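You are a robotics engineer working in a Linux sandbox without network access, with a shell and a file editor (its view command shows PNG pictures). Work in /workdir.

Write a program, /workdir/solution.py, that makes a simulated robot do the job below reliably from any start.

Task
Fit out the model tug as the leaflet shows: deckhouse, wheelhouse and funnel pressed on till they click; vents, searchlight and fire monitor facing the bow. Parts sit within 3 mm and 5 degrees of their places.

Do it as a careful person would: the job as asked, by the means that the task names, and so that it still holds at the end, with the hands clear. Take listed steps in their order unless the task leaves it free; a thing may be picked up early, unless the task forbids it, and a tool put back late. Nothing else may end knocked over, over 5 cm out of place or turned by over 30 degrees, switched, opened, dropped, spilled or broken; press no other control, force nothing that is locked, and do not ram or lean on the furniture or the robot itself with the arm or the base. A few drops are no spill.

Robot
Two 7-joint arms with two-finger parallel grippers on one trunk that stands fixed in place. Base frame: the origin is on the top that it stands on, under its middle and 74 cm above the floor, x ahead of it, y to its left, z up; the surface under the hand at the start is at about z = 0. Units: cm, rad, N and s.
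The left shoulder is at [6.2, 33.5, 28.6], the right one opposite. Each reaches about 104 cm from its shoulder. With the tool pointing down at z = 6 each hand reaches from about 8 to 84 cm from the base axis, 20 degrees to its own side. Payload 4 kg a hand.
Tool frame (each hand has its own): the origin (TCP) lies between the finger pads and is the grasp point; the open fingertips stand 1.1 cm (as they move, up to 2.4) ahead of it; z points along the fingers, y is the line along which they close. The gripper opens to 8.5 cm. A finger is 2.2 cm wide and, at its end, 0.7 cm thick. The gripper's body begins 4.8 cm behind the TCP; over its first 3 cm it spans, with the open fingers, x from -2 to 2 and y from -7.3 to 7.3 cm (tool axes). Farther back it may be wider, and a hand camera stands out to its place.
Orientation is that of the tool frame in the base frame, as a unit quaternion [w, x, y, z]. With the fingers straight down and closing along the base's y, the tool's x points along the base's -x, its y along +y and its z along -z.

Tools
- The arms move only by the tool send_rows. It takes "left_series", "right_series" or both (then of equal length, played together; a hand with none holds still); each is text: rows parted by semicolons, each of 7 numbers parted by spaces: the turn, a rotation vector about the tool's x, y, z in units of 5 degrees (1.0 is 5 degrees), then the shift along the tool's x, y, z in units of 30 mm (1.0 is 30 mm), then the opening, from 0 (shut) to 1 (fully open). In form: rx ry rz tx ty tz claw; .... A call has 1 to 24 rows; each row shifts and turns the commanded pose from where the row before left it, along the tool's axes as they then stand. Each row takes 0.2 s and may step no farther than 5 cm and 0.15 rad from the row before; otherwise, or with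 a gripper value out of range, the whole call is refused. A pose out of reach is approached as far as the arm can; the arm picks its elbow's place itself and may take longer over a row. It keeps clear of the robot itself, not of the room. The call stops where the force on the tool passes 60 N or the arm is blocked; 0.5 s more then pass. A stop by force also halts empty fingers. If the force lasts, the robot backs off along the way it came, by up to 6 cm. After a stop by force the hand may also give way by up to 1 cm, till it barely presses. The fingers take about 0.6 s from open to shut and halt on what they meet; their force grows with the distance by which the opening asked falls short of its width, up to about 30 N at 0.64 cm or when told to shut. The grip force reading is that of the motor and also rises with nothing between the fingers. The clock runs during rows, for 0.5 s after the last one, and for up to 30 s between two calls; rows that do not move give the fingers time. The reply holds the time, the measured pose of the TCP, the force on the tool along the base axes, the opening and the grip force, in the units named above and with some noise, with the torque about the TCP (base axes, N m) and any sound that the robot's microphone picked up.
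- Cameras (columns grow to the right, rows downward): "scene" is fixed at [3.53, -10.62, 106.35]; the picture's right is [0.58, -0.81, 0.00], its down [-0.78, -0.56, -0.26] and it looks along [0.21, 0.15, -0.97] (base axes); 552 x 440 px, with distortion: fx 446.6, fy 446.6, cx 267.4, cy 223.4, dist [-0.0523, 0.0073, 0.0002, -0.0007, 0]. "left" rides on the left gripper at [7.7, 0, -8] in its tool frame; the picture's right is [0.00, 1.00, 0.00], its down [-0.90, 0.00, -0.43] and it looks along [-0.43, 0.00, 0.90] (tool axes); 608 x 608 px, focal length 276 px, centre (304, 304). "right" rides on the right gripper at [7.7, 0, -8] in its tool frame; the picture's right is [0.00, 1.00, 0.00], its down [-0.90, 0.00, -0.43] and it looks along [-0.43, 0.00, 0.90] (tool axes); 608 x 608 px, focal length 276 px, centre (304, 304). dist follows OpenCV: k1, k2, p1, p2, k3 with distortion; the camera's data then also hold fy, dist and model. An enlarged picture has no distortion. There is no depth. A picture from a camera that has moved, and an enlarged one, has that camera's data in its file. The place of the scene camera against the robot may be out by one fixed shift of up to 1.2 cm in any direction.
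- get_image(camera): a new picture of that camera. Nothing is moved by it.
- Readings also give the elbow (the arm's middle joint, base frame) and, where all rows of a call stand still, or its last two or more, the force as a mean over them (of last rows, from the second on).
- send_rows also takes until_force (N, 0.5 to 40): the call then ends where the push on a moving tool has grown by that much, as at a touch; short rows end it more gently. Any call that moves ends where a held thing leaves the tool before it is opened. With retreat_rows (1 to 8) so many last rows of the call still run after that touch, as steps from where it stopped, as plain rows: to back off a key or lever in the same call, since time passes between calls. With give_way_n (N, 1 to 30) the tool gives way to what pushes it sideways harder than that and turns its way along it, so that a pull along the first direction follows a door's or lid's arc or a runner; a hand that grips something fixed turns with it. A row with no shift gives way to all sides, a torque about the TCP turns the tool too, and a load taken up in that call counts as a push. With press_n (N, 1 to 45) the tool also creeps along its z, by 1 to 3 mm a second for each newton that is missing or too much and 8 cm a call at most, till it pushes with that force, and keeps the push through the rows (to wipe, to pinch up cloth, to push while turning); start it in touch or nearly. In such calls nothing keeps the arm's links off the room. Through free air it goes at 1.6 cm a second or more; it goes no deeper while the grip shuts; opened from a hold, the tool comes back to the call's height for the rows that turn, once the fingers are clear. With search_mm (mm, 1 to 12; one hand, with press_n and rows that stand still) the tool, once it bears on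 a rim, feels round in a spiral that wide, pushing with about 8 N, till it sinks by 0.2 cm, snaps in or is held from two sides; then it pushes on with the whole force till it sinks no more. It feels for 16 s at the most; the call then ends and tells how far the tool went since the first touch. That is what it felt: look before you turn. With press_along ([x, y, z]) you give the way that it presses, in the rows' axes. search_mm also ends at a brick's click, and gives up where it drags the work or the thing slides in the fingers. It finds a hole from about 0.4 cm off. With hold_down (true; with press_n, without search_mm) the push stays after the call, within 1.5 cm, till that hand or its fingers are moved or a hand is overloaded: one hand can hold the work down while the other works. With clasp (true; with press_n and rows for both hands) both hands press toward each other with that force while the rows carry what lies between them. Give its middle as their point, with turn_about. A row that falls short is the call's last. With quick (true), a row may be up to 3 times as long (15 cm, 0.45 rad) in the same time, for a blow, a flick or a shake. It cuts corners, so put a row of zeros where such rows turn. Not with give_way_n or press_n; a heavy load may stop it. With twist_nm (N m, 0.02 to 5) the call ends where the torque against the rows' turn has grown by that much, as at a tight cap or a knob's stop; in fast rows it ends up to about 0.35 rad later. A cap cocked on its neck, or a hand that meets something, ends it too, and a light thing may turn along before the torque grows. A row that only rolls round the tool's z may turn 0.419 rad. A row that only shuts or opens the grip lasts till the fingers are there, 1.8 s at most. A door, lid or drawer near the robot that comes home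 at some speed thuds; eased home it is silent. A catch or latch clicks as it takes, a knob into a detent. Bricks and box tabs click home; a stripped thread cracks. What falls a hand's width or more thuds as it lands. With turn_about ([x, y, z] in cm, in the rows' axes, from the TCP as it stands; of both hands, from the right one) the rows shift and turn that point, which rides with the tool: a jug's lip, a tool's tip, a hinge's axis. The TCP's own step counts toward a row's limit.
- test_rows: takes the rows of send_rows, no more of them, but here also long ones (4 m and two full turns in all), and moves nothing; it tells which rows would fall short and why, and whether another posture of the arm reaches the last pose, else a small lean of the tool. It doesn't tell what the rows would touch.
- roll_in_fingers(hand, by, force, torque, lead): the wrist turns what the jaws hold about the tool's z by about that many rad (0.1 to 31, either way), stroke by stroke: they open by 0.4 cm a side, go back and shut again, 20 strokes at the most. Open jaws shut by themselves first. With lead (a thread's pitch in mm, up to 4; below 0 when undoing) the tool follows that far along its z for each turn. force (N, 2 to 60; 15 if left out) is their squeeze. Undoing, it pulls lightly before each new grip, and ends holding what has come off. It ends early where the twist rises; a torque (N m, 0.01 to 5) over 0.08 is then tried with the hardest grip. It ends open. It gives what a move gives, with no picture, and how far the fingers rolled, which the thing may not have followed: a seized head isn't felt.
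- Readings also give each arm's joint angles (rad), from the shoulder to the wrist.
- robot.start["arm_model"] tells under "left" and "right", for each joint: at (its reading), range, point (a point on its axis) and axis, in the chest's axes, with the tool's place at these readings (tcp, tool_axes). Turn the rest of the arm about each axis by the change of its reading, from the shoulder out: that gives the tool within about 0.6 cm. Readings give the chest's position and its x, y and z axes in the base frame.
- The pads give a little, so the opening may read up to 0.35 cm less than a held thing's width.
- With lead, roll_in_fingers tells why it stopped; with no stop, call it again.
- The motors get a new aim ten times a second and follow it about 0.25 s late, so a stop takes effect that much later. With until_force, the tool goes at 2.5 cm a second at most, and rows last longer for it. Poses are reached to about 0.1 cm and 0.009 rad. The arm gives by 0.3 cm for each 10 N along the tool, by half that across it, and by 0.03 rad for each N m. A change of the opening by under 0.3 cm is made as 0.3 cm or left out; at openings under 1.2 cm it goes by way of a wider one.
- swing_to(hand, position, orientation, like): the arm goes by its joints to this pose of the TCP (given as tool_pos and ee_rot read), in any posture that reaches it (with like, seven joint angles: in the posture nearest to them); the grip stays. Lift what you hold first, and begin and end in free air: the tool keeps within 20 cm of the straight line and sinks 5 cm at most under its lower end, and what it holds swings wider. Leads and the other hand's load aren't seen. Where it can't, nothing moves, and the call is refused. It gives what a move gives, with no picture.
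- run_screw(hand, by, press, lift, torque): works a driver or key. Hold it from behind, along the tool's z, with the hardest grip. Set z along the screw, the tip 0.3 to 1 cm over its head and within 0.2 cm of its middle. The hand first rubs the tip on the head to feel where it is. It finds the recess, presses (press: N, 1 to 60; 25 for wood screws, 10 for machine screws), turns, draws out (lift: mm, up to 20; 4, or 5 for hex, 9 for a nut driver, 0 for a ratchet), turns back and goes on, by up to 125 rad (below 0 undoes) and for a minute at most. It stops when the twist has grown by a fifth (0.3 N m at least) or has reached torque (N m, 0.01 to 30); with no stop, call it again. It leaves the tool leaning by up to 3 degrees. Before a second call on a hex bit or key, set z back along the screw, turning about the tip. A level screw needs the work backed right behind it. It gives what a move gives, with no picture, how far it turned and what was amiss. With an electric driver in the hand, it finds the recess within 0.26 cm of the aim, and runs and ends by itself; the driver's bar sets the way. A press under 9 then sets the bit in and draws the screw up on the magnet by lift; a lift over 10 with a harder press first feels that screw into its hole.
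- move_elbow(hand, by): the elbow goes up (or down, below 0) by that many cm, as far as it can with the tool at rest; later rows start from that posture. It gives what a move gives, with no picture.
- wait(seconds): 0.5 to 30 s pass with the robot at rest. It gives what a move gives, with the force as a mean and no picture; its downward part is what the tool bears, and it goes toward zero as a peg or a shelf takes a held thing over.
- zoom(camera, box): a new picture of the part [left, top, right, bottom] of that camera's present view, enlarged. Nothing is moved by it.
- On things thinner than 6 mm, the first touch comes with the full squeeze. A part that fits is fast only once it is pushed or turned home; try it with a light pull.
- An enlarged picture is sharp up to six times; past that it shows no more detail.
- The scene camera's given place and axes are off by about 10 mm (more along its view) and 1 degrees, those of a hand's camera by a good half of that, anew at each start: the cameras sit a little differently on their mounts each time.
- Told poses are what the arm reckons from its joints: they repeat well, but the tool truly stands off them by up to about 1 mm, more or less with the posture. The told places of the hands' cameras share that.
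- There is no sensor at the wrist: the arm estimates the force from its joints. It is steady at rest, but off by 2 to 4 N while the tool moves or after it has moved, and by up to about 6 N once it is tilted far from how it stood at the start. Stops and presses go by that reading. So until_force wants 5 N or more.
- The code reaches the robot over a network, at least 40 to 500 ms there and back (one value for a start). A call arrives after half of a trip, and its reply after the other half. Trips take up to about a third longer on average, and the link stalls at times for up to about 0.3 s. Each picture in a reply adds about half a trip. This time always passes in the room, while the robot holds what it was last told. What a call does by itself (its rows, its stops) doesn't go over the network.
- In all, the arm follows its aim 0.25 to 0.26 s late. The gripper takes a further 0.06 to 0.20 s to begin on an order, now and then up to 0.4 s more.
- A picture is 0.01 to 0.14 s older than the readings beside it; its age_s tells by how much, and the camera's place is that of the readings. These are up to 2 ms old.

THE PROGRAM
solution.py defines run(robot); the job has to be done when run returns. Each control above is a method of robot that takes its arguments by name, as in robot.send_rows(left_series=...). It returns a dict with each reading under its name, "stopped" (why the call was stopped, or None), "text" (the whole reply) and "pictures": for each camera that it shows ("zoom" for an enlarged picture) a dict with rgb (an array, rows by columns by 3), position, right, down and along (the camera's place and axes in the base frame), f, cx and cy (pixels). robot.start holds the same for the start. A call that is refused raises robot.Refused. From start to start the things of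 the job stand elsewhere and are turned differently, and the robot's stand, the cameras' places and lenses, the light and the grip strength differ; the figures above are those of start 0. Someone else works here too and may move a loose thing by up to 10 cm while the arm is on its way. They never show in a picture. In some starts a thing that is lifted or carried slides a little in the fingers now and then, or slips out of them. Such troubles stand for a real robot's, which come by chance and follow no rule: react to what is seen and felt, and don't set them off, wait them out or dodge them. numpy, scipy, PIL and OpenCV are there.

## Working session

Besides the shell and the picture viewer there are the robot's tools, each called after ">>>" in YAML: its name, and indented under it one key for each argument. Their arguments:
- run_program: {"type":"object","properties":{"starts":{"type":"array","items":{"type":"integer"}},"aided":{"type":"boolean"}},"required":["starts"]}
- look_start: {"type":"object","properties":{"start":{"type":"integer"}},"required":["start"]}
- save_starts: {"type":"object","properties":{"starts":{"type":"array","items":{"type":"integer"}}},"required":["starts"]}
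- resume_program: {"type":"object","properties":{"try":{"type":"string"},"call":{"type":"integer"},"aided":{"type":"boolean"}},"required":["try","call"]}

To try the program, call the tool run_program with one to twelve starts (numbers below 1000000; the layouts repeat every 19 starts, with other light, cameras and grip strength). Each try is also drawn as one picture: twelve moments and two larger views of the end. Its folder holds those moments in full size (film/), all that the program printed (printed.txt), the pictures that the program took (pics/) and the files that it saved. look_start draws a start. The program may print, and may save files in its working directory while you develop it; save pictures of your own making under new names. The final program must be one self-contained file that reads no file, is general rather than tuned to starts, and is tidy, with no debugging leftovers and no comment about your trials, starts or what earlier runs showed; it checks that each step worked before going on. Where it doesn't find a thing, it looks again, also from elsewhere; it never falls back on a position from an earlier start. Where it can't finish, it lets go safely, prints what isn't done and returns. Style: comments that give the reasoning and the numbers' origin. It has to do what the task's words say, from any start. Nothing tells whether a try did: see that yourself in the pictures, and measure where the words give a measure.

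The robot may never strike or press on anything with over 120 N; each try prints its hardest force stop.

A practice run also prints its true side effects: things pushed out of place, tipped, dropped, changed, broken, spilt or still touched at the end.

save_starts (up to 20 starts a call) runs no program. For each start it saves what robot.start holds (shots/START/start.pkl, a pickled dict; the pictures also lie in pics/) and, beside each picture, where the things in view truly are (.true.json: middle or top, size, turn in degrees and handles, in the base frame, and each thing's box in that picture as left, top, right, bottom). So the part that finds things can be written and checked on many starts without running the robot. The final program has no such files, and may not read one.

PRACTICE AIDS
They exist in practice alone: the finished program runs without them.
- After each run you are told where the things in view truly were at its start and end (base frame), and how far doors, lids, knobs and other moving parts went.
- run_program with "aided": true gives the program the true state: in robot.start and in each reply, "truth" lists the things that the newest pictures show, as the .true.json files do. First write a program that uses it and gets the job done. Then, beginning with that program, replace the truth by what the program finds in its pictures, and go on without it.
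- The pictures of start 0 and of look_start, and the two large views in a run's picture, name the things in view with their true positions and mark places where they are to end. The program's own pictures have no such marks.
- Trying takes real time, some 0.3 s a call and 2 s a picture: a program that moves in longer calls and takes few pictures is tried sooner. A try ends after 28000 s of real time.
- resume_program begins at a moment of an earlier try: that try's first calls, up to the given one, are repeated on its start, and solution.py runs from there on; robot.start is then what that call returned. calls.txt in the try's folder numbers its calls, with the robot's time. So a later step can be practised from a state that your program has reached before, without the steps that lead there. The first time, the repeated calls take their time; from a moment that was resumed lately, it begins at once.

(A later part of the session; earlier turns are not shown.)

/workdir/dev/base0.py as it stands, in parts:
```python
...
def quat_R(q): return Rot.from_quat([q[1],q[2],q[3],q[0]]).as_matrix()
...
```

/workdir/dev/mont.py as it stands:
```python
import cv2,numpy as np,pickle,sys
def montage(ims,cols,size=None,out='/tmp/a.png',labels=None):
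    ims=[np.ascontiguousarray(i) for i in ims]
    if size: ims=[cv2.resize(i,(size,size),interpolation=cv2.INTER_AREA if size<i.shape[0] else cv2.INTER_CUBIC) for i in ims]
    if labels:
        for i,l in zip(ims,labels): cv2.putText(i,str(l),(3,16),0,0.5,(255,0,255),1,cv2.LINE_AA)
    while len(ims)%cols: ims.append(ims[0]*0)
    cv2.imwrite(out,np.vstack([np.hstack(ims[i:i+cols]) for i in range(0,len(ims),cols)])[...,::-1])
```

View /tmp/a.png

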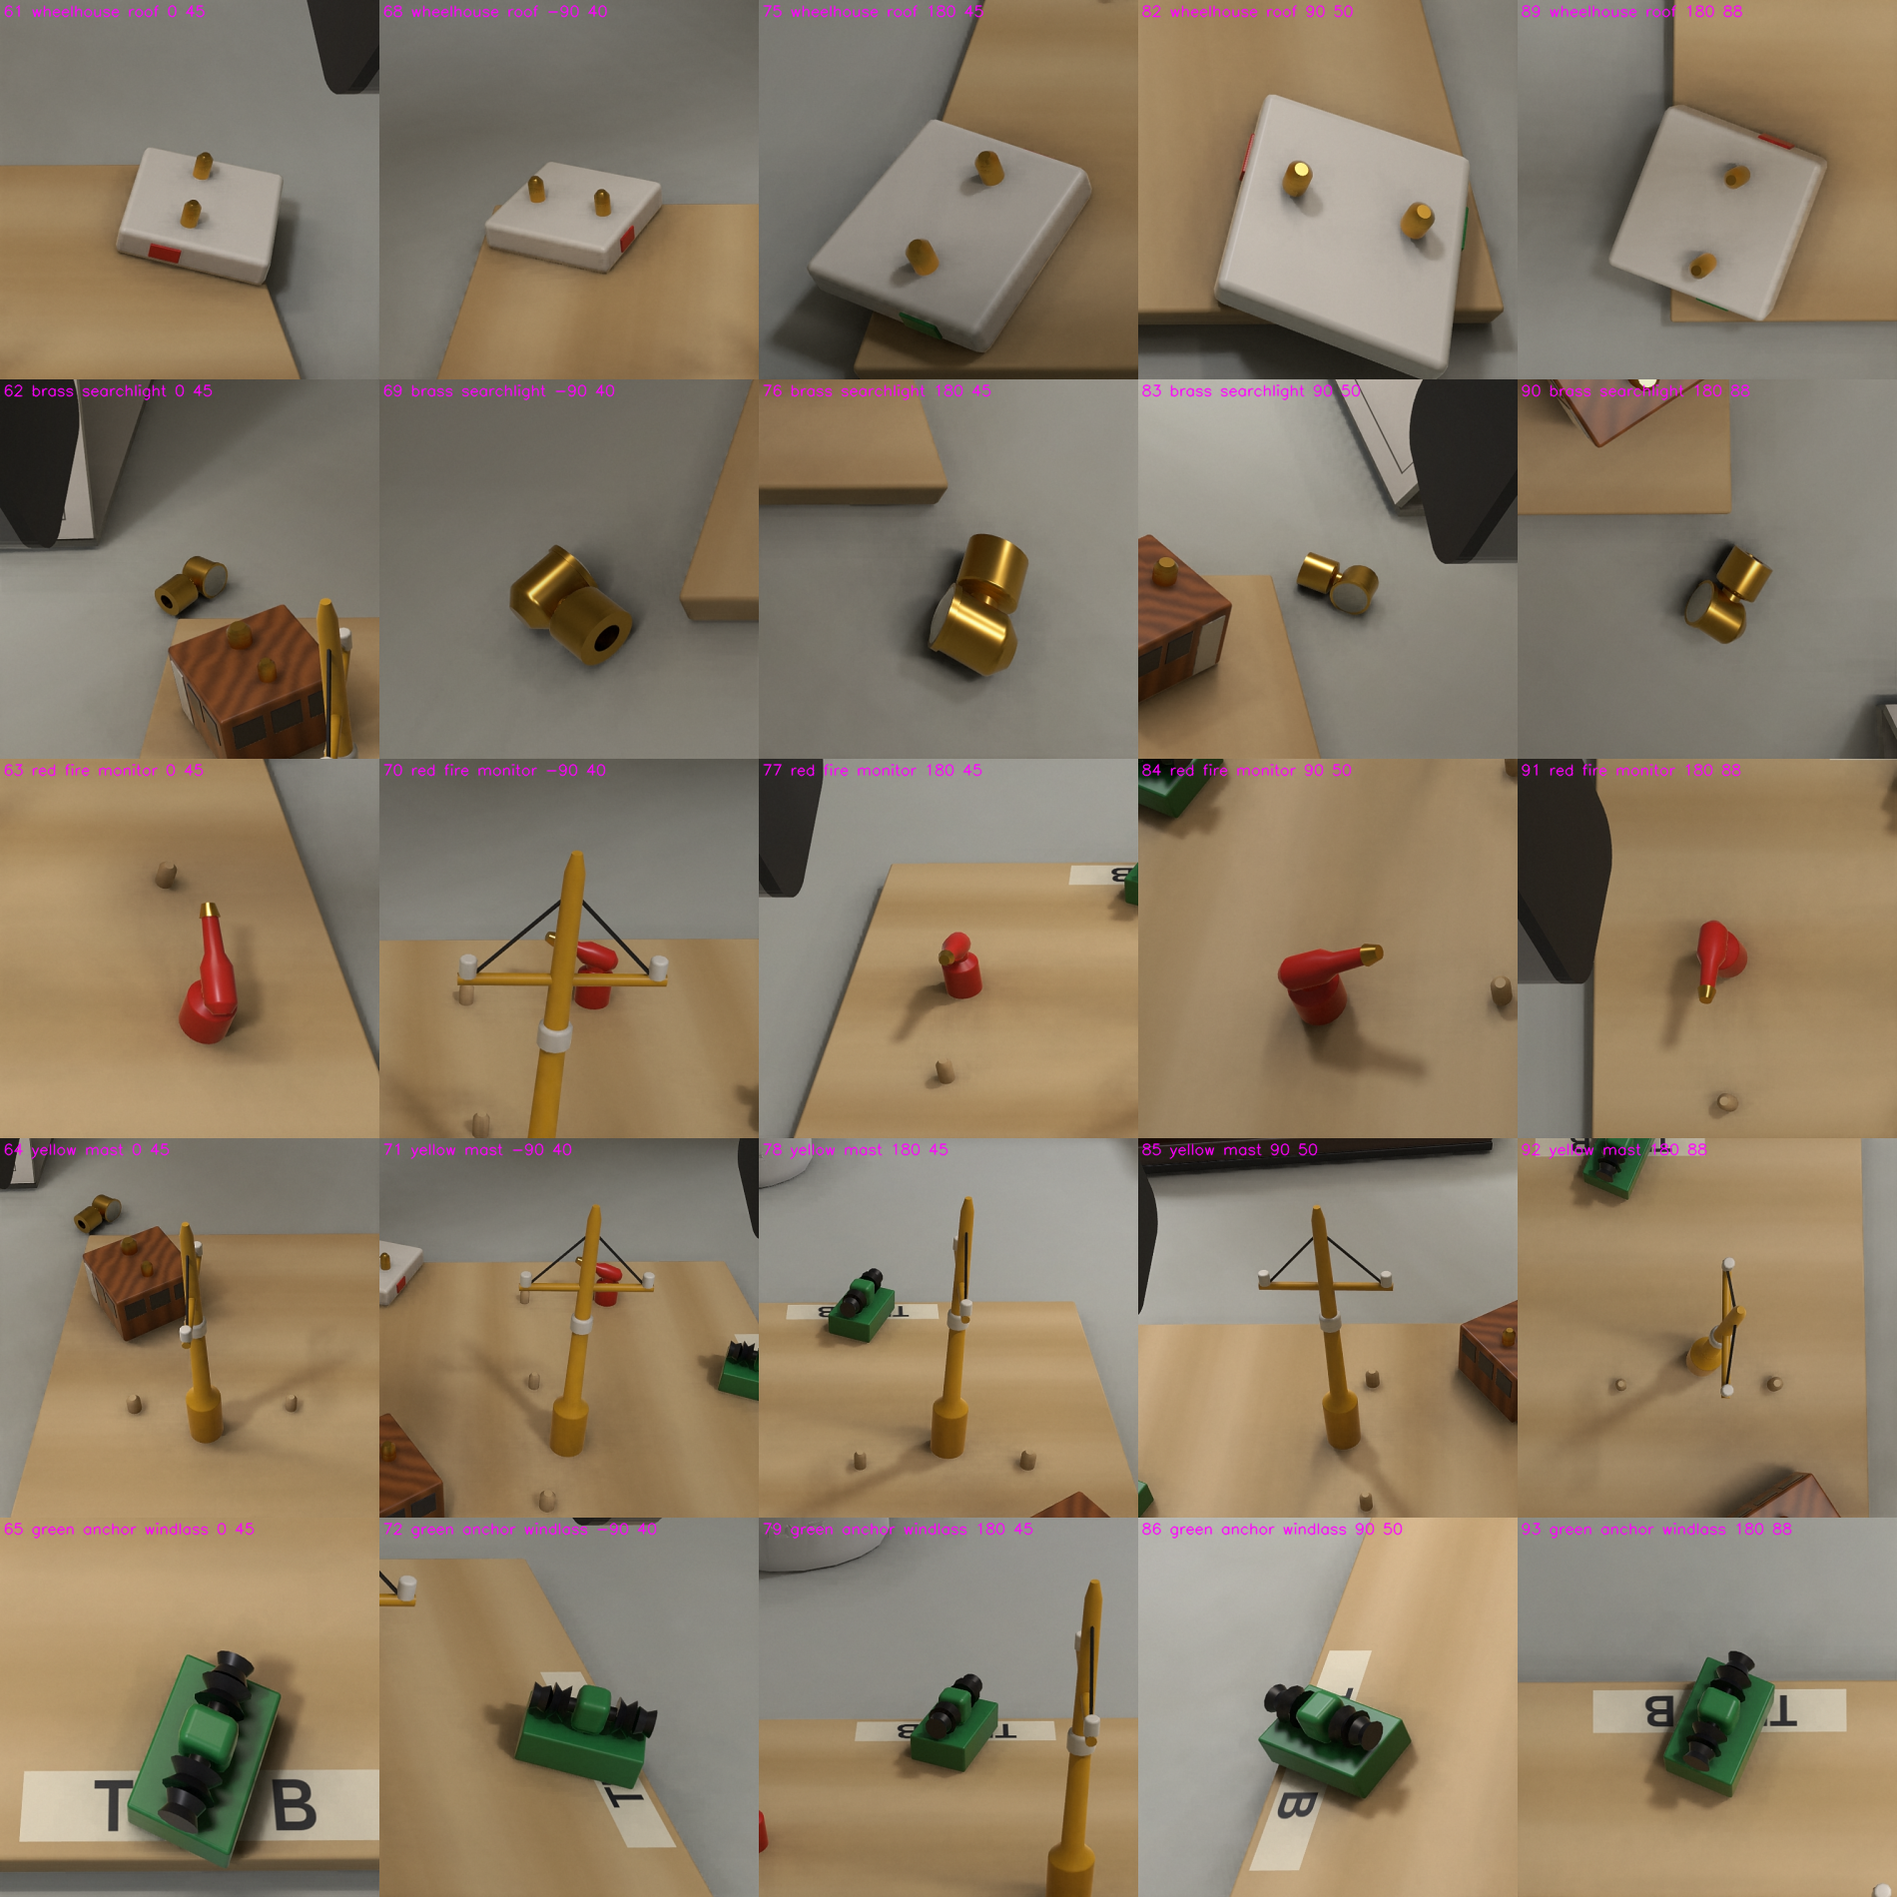

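View /tmp/b.png

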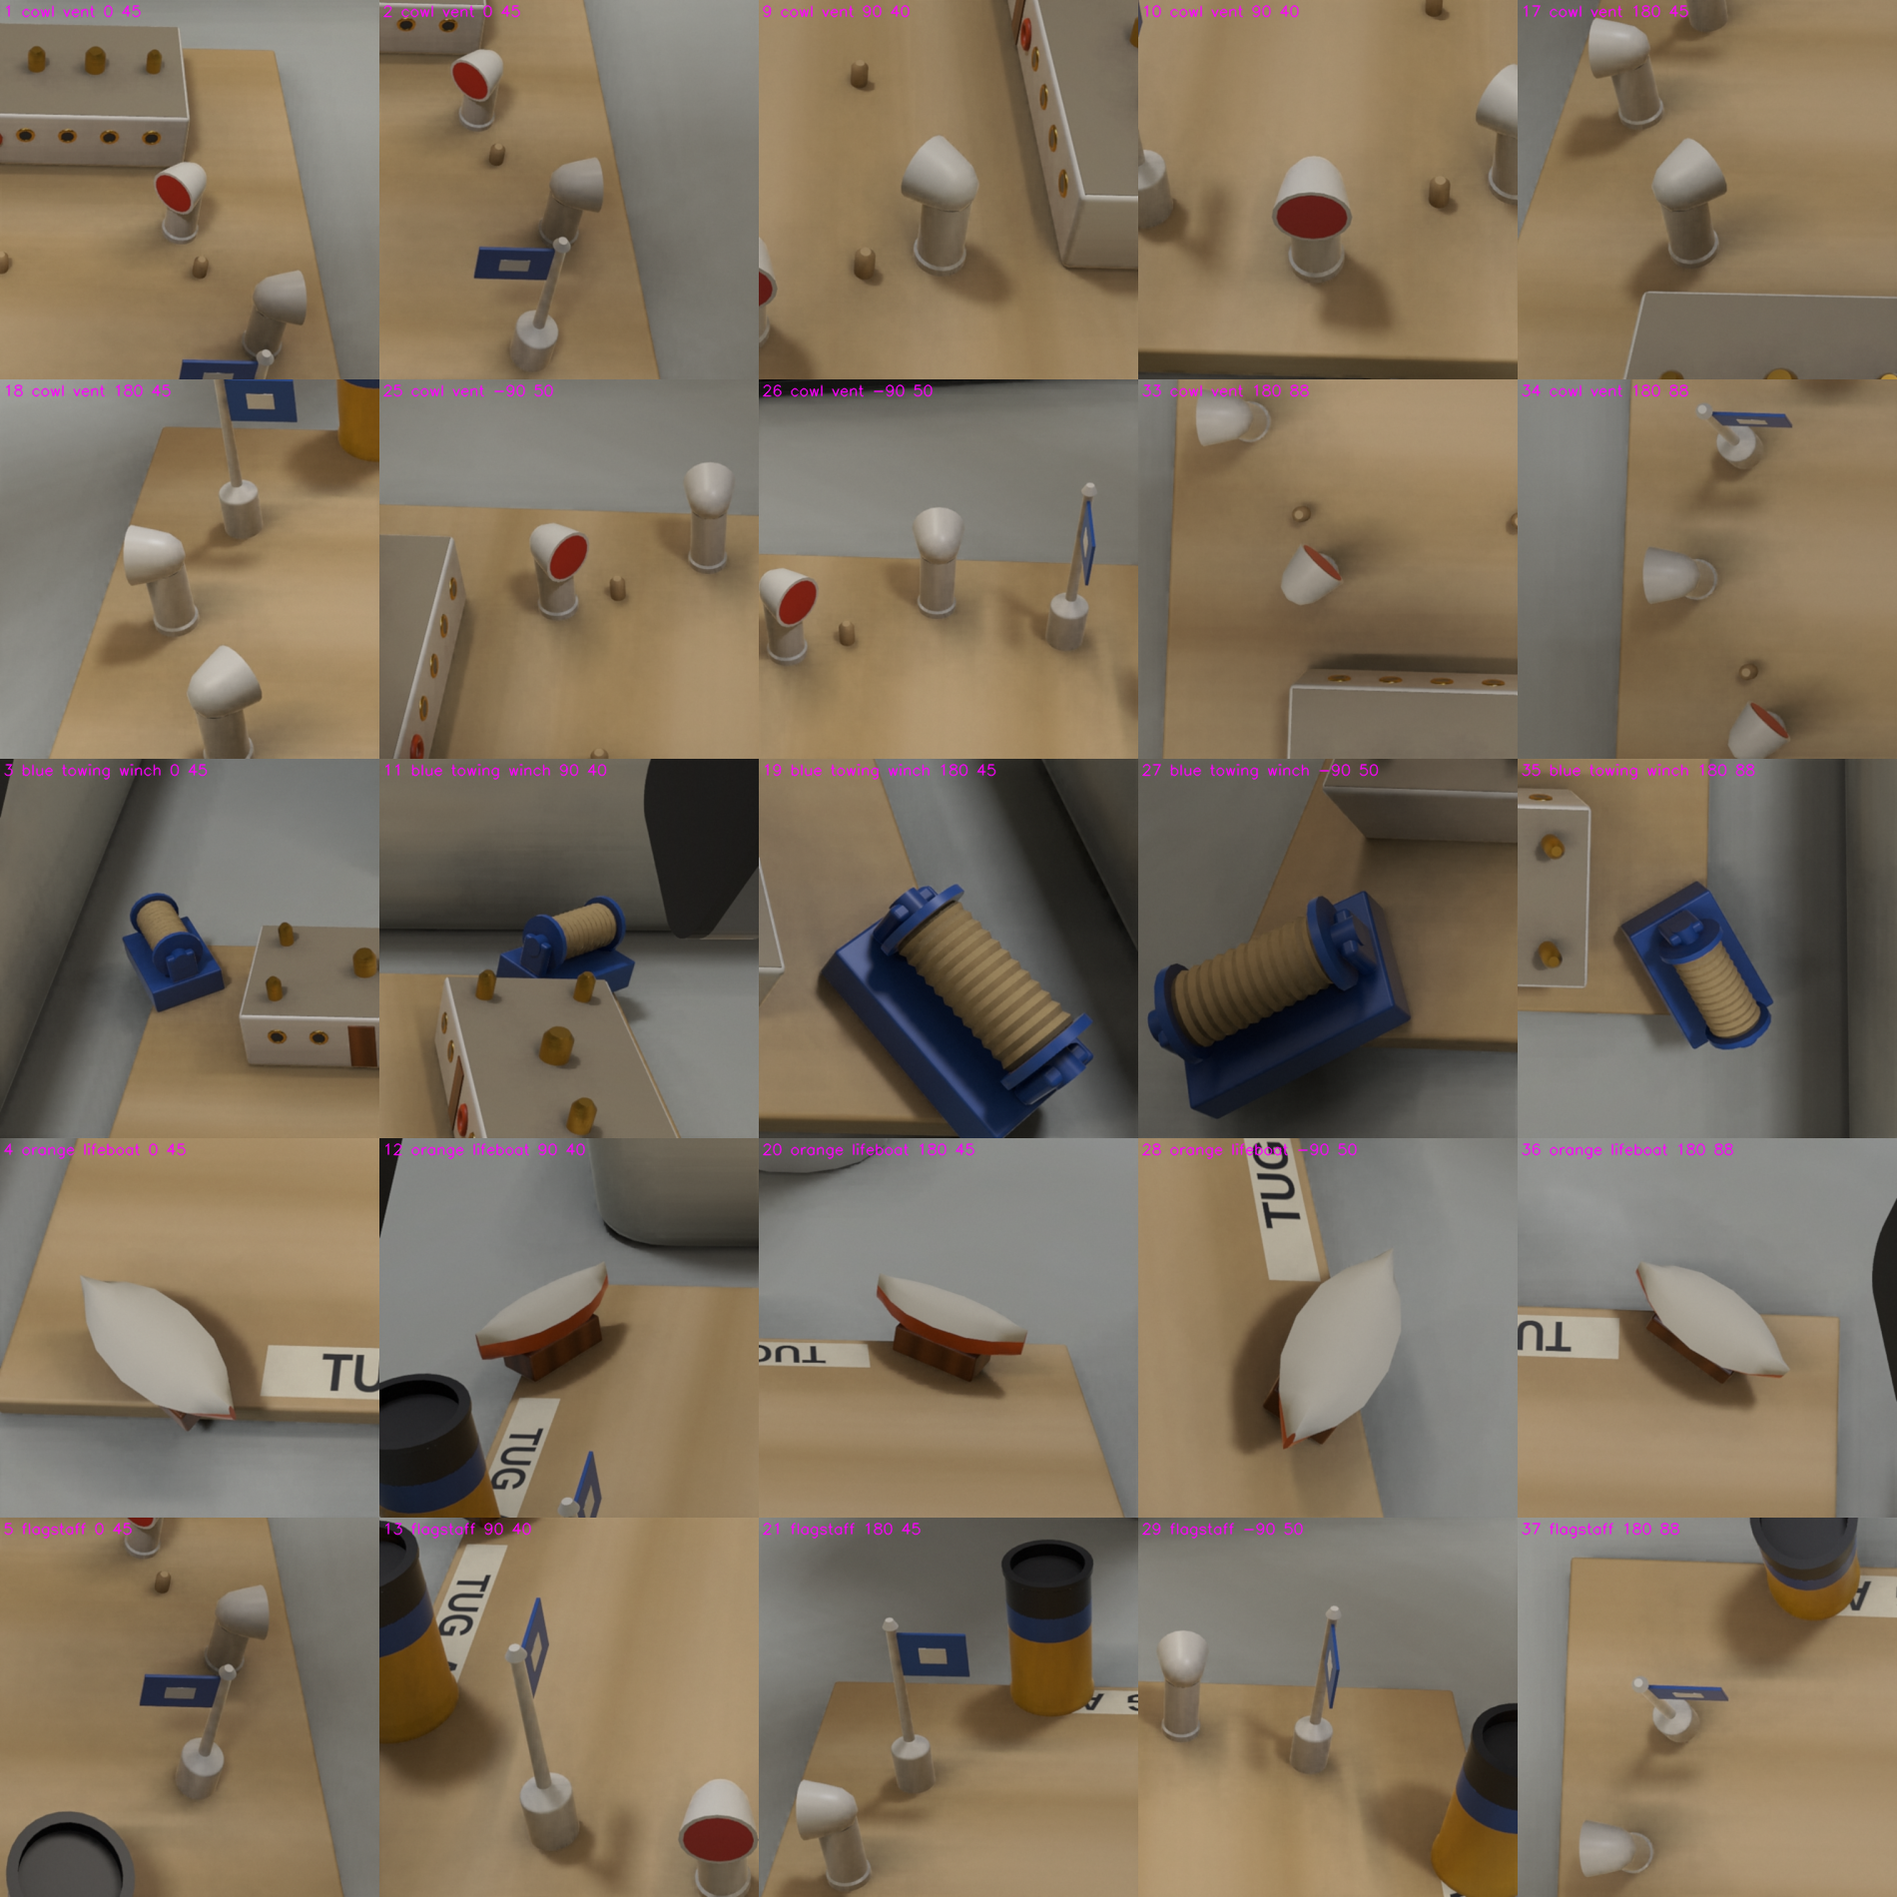

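View /tmp/c.png

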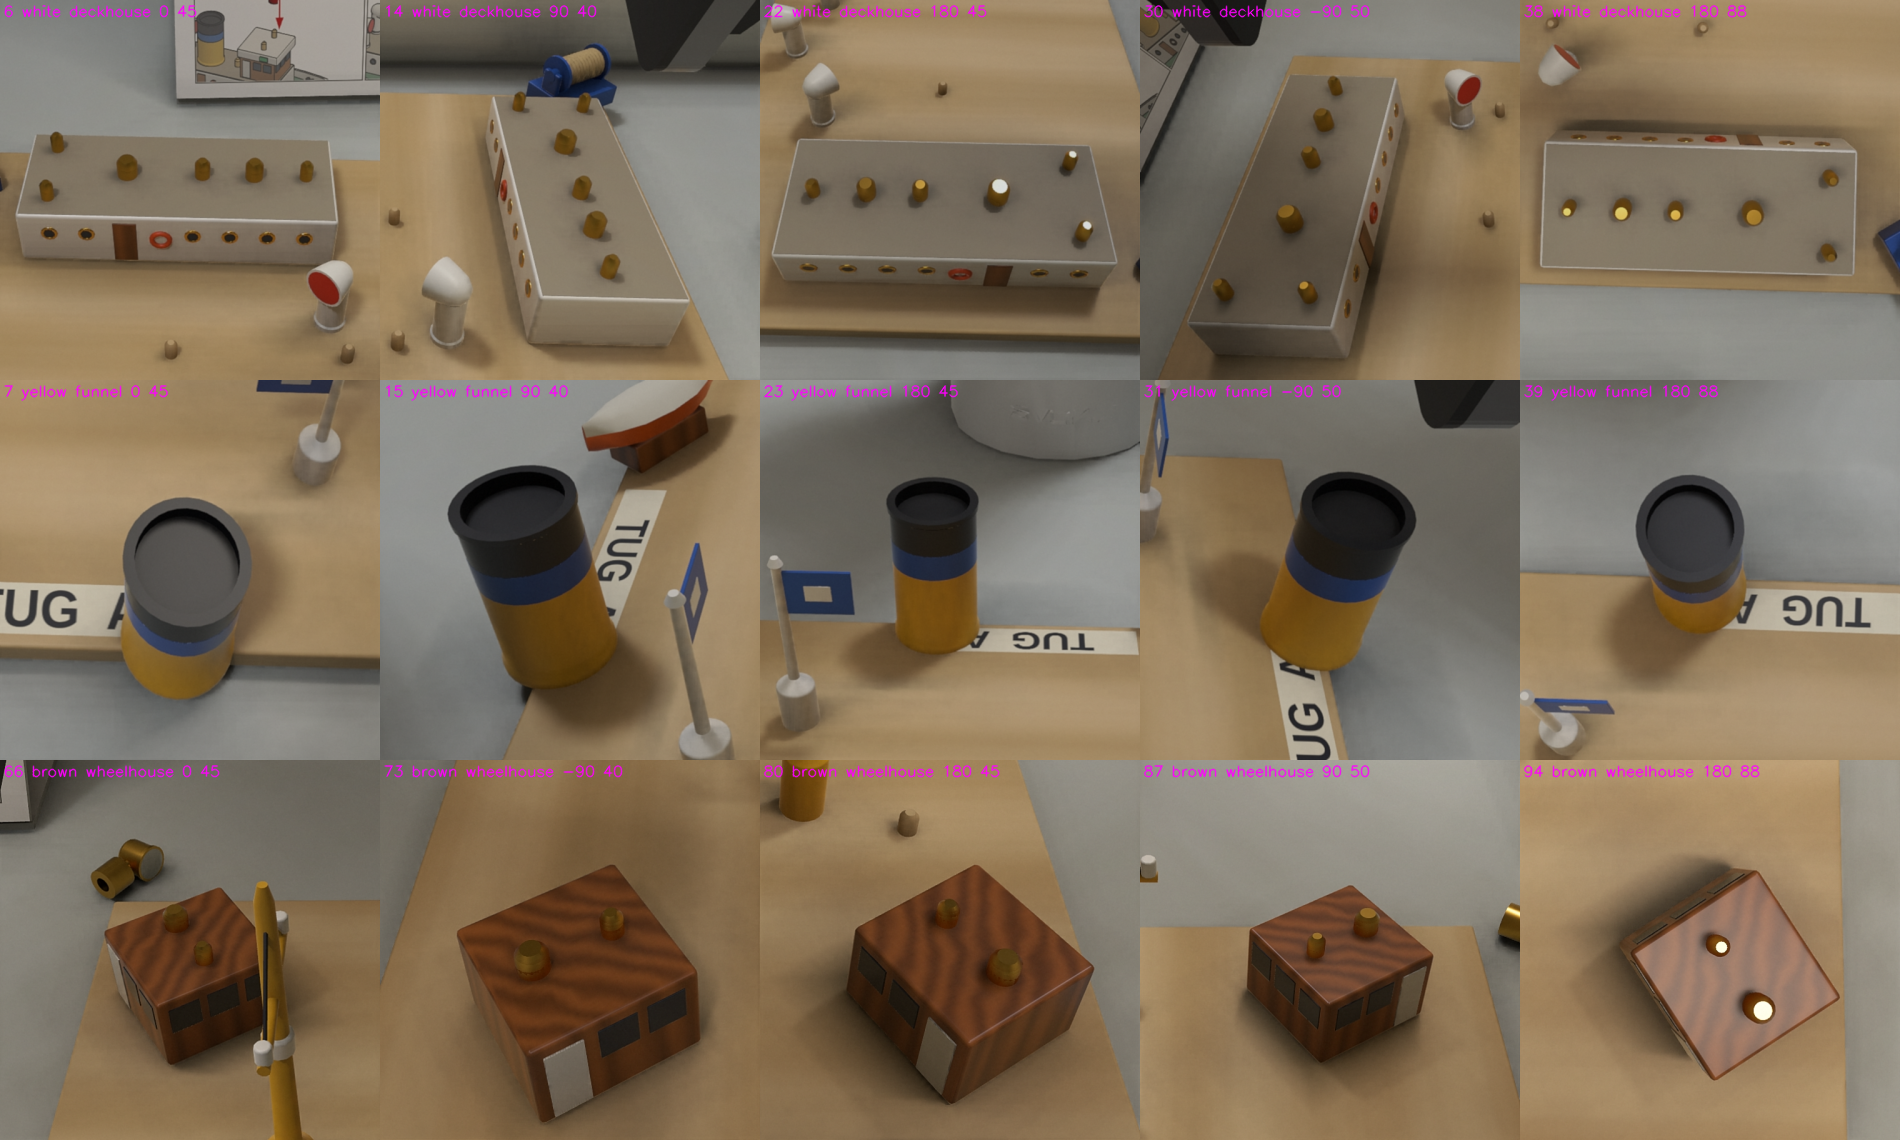

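```bash
cd /workdir; python3 -c "
import sys;sys.path.insert(0,'dev')
from mont import *
S=pickle.load(open('runs/003_start7/shots.pkl','rb'))
l=[(i,S[i]) for i in (44,45,46,47,56,57,58,59,0,32,60,67)]
montage([s['rgb'][::-1,::-1] for i,s in l],4,480,'/tmp/a.png',[str(i)+' '+s['tag'] for i,s in l])
"
```

```text
(no output)
```

View /tmp/a.png

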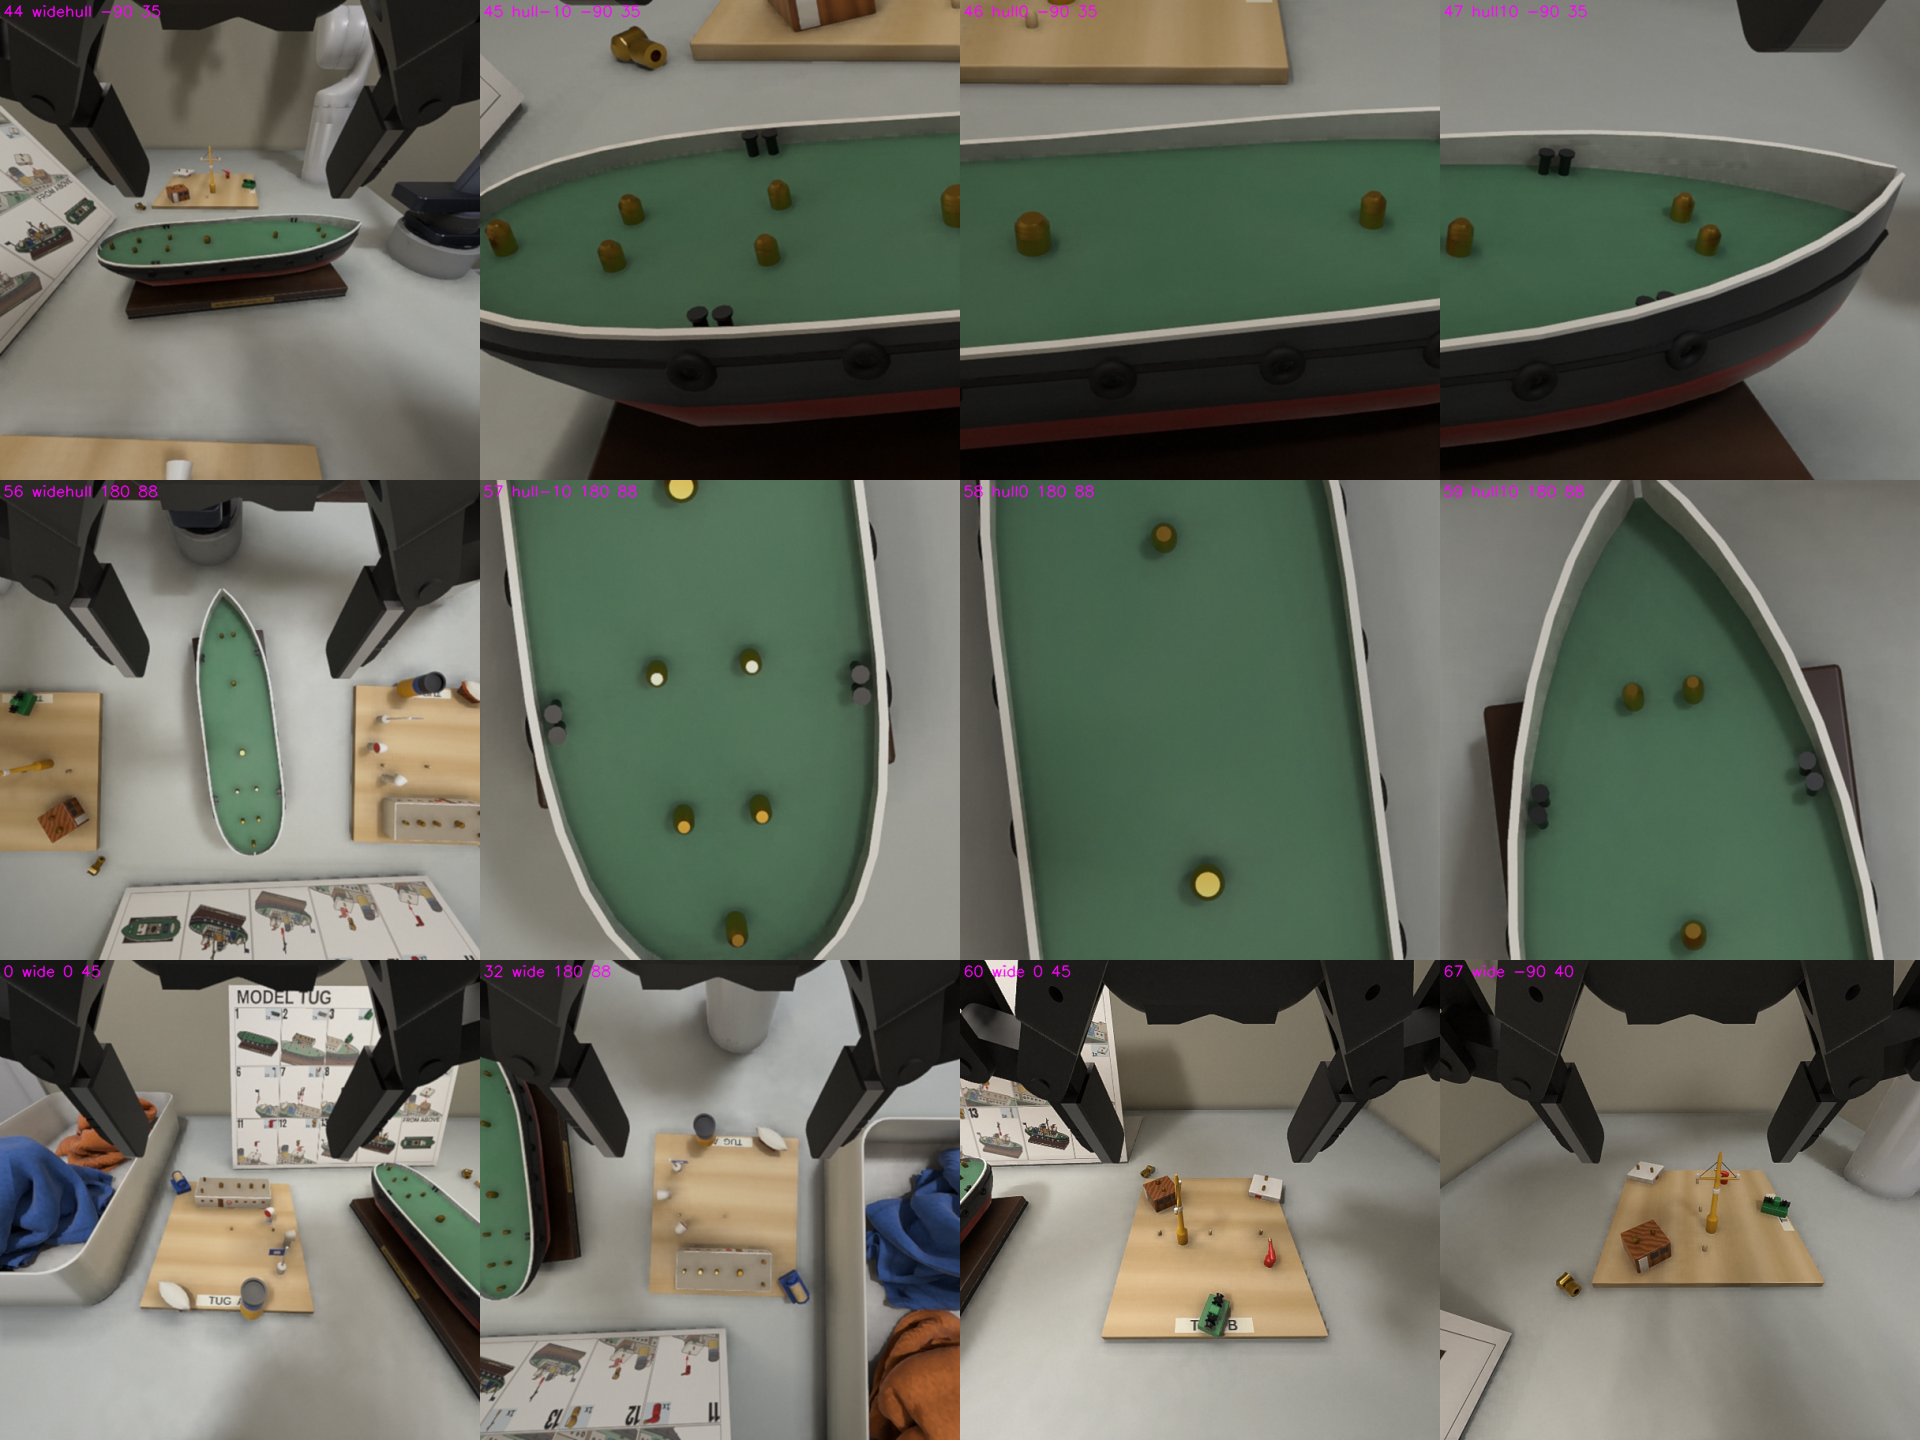

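```bash
cd /workdir; python3 -c "
import sys;sys.path.insert(0,'dev')
from mont import *
from base0 import *
ims=[];
for s in range(19):
    d=pickle.load(open(f'shots/{s}/start.pkl','rb'))
    o=[]
    for h in ('left','right'):
        p=d['pictures'][h]; R=quat_R(d[h+'_ee_rot']); t=np.array(d[h+'_tool_pos'])
        o+=[t,(R.T@(p['position']-t)).round(2),(R.T@p['along']).round(3),p['f'],p['rgb'].shape[:2],p.get('dist'),np.round(d[h+'_joint angles'],1)]
        if h=='right': ims.append(p['rgb'][::-1,::-1])
    print(s,*o)
montage(ims,5,380,'/tmp/b.png',list(range(19)))
"
```

```text
0 [36.25 10.2  32.89] [ 7.64  0.07 -7.99] [-0.432  0.     0.902] 275.5 (608, 608) None [ 0.3  0.2 -0.4  1.6  0.1  1.4  2.4] [ 47.12 -27.12  31.2 ] [ 7.76  0.01 -7.99] [-0.432 -0.001  0.902] 275.5 (608, 608) None [-0.7  0.6 -1.3  1.5  0.6  1.5  2.5]
1 [40.99 20.66 31.64] [ 7.64  0.07 -7.98] [-0.431  0.     0.903] 275.5 (608, 608) None [-0.6  0.5 -1.4  1.6  0.5  1.5  2.3] [ 42.68 -17.09  31.72] [ 7.76 -0.01 -8.  ] [-0.431 -0.     0.902] 275.5 (608, 608) None [-0.2  0.3 -0.8  1.6  0.2  1.4  2.5]
2 [42.62 17.29 31.76] [ 7.76 -0.02 -8.01] [-0.43   0.     0.903] 275.5 (608, 608) None [-0.1  0.3 -0.7  1.6  0.2  1.4  2.6] [ 49.98 -21.42  29.17] [ 7.66  0.03 -8.04] [-0.43  -0.     0.903] 275.5 (608, 608) None [-0.4  0.6 -1.1  1.4  0.5  1.4  2.4]
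3 [38.32 25.42 35.12] [ 7.67  0.13 -8.02] [-0.432  0.001  0.902] 275.5 (608, 608) None [-0.5  0.1 -0.8  1.6  0.1  1.4  2.8] [ 44.75 -10.54  30.58] [ 7.75 -0.06 -7.99] [-0.432  0.001  0.902] 275.5 (608, 608) None [ 0.2  0.4 -0.6  1.4  0.2  1.4  2.4]
4 [33.4  17.31 37.46] [ 7.72  0.13 -8.  ] [-0.43   0.     0.903] 275.5 (608, 608) None [ 0.4  0.  -0.1  1.6  0.   1.5  2.6] [ 34.99 -13.77  36.47] [ 7.76 -0.08 -8.02] [-0.432  0.     0.902] 275.5 (608, 608) None [ 0.2  0.1 -0.4  1.6  0.   1.5  2.5]
5 [48.9  23.65 28.58] [ 7.69 -0.07 -7.97] [-0.43   0.001  0.903] 275.5 (608, 608) None [-0.5  0.6 -1.3  1.5  0.6  1.5  2.4] [ 43.54 -14.73  33.74] [ 7.67  0.05 -8.  ] [-0.431  0.001  0.902] 275.5 (608, 608) None [-0.   0.3 -0.7  1.4  0.2  1.4  2.5]
6 [41.93 18.83 35.3 ] [ 7.56 -0.02 -8.01] [-0.43  -0.001  0.903] 275.5 (608, 608) None [-0.4  0.4 -1.1  1.5  0.3  1.5  2.4] [ 42.71 -17.01  30.7 ] [ 7.73  0.05 -8.02] [-0.431 -0.     0.902] 275.5 (608, 608) None [-0.2  0.3 -0.8  1.6  0.2  1.3  2.5]
7 [40.98 20.89 28.41] [ 7.65  0.09 -8.  ] [-0.431 -0.     0.902] 275.5 (608, 608) None [-0.6  0.4 -1.3  1.7  0.4  1.3  2.3] [ 43.37 -15.27  31.62] [ 7.75 -0.01 -8.03] [-0.43  -0.     0.903] 275.5 (608, 608) None [-0.1  0.3 -0.8  1.5  0.2  1.4  2.5]
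8 [39.68 23.27 30.49] [ 7.61 -0.02 -8.  ] [-0.428  0.001  0.904] 275.5 (608, 608) None [ 2.4 -0.7  1.3  1.8  0.7  1.6  2. ] [ 44.37 -11.98  30.42] [ 7.73  0.07 -8.02] [-0.429  0.001  0.903] 275.5 (608, 608) None [ 0.1  0.4 -0.6  1.5  0.2  1.4  2.4]
9 [36.6   8.79 35.32] [ 7.77  0.06 -7.99] [-0.432 -0.001  0.902] 275.5 (608, 608) None [ 0.3  0.2 -0.5  1.5  0.1  1.5  2.4] [ 47.61 -26.21  26.71] [ 7.64 -0.05 -8.  ] [-0.43  -0.     0.903] 275.5 (608, 608) None [-0.6  0.6 -1.3  1.6  0.6  1.4  2.4]
10 [43.23 32.96 29.16] [ 7.62 -0.07 -8.  ] [-0.431 -0.001  0.902] 275.5 (608, 608) None [-0.9  0.5 -1.4  1.7  0.5  1.4  2.6] [37.28 -4.25 28.87] [ 7.71  0.03 -8.04] [-0.432  0.     0.902] 275.5 (608, 608) None [ 0.6  0.3 -0.2  1.6  0.   1.3  2.4]
11 [46.27 28.58 27.47] [ 7.74 -0.07 -7.97] [-0.43  -0.001  0.903] 275.5 (608, 608) None [-0.7  0.6 -1.3  1.6  0.6  1.4  2.5] [ 43.02 -16.2   35.02] [ 7.61  0.02 -8.02] [-0.43  -0.001  0.903] 275.5 (608, 608) None [-0.1  0.3 -0.8  1.4  0.2  1.5  2.5]
12 [53.97  6.68 29.  ] [ 7.66  0.01 -7.97] [-0.432 -0.001  0.902] 275.5 (608, 608) None [ 0.3  0.6 -0.4  1.1  0.2  1.5  2.5] [ 43.55 -32.55  31.08] [ 7.72  0.03 -8.02] [-0.43  -0.     0.903] 275.5 (608, 608) None [-0.9  0.7 -1.6  1.6  0.7  1.6  2.4]
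13 [45.36 30.02 27.91] [ 7.61 -0.07 -7.99] [-0.43  -0.001  0.903] 275.5 (608, 608) None [-0.7  0.5 -1.2  1.7  0.5  1.3  2.6] [45.23 -8.27 29.95] [ 7.74  0.06 -8.04] [-0.43  -0.001  0.903] 275.5 (608, 608) None [ 0.3  0.4 -0.3  1.4  0.1  1.4  2.5]
14 [45.6  29.56 31.65] [ 7.9  -0.08 -7.93] [-0.431 -0.     0.902] 275.5 (608, 608) None [-0.7  0.5 -1.2  1.6  0.4  1.4  2.6] [ 43.59 -14.57  31.89] [ 7.66  0.05 -8.02] [-0.43  -0.     0.903] 275.5 (608, 608) None [-0.1  0.3 -0.7  1.5  0.2  1.4  2.5]
15 [38.01 25.89 36.14] [ 7.74  0.06 -8.01] [-0.429 -0.     0.904] 275.5 (608, 608) None [-0.5  0.1 -0.8  1.6  0.1  1.5  2.9] [ 43.37 -15.24  33.3 ] [ 7.67 -0.09 -8.02] [-0.429 -0.001  0.904] 275.5 (608, 608) None [-0.1  0.3 -0.7  1.5  0.2  1.4  2.5]
16 [41.15 20.51 36.98] [ 7.77 -0.05 -7.99] [-0.431 -0.001  0.902] 275.5 (608, 608) None [-0.5  0.3 -1.2  1.5  0.3  1.6  2.4] [ 42.86 -16.64  33.97] [ 7.63  0.04 -8.02] [-0.431 -0.     0.902] 275.5 (608, 608) None [-0.2  0.3 -0.8  1.5  0.2  1.4  2.5]
17 [43.2  15.76 32.36] [ 7.79  0.04 -8.  ] [-0.43  -0.001  0.903] 275.5 (608, 608) None [-0.2  0.4 -0.9  1.5  0.3  1.4  2.4] [ 35.44 -12.42  35.1 ] [ 7.9  -0.04 -7.94] [-0.431 -0.     0.902] 275.5 (608, 608) None [ 0.3  0.1 -0.4  1.6  0.1  1.4  2.5]
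18 [46.29 28.57 24.45] [ 7.74  0.01 -7.98] [-0.429  0.     0.903] 275.5 (608, 608) None [-0.7  0.7 -1.5  1.7  0.8  1.4  2.3] [ 44.17 -12.97  32.16] [ 7.66 -0.04 -8.03] [-0.43   0.001  0.903] 275.5 (608, 608) None [ 0.   0.4 -0.7  1.4  0.2  1.4  2.4]
```

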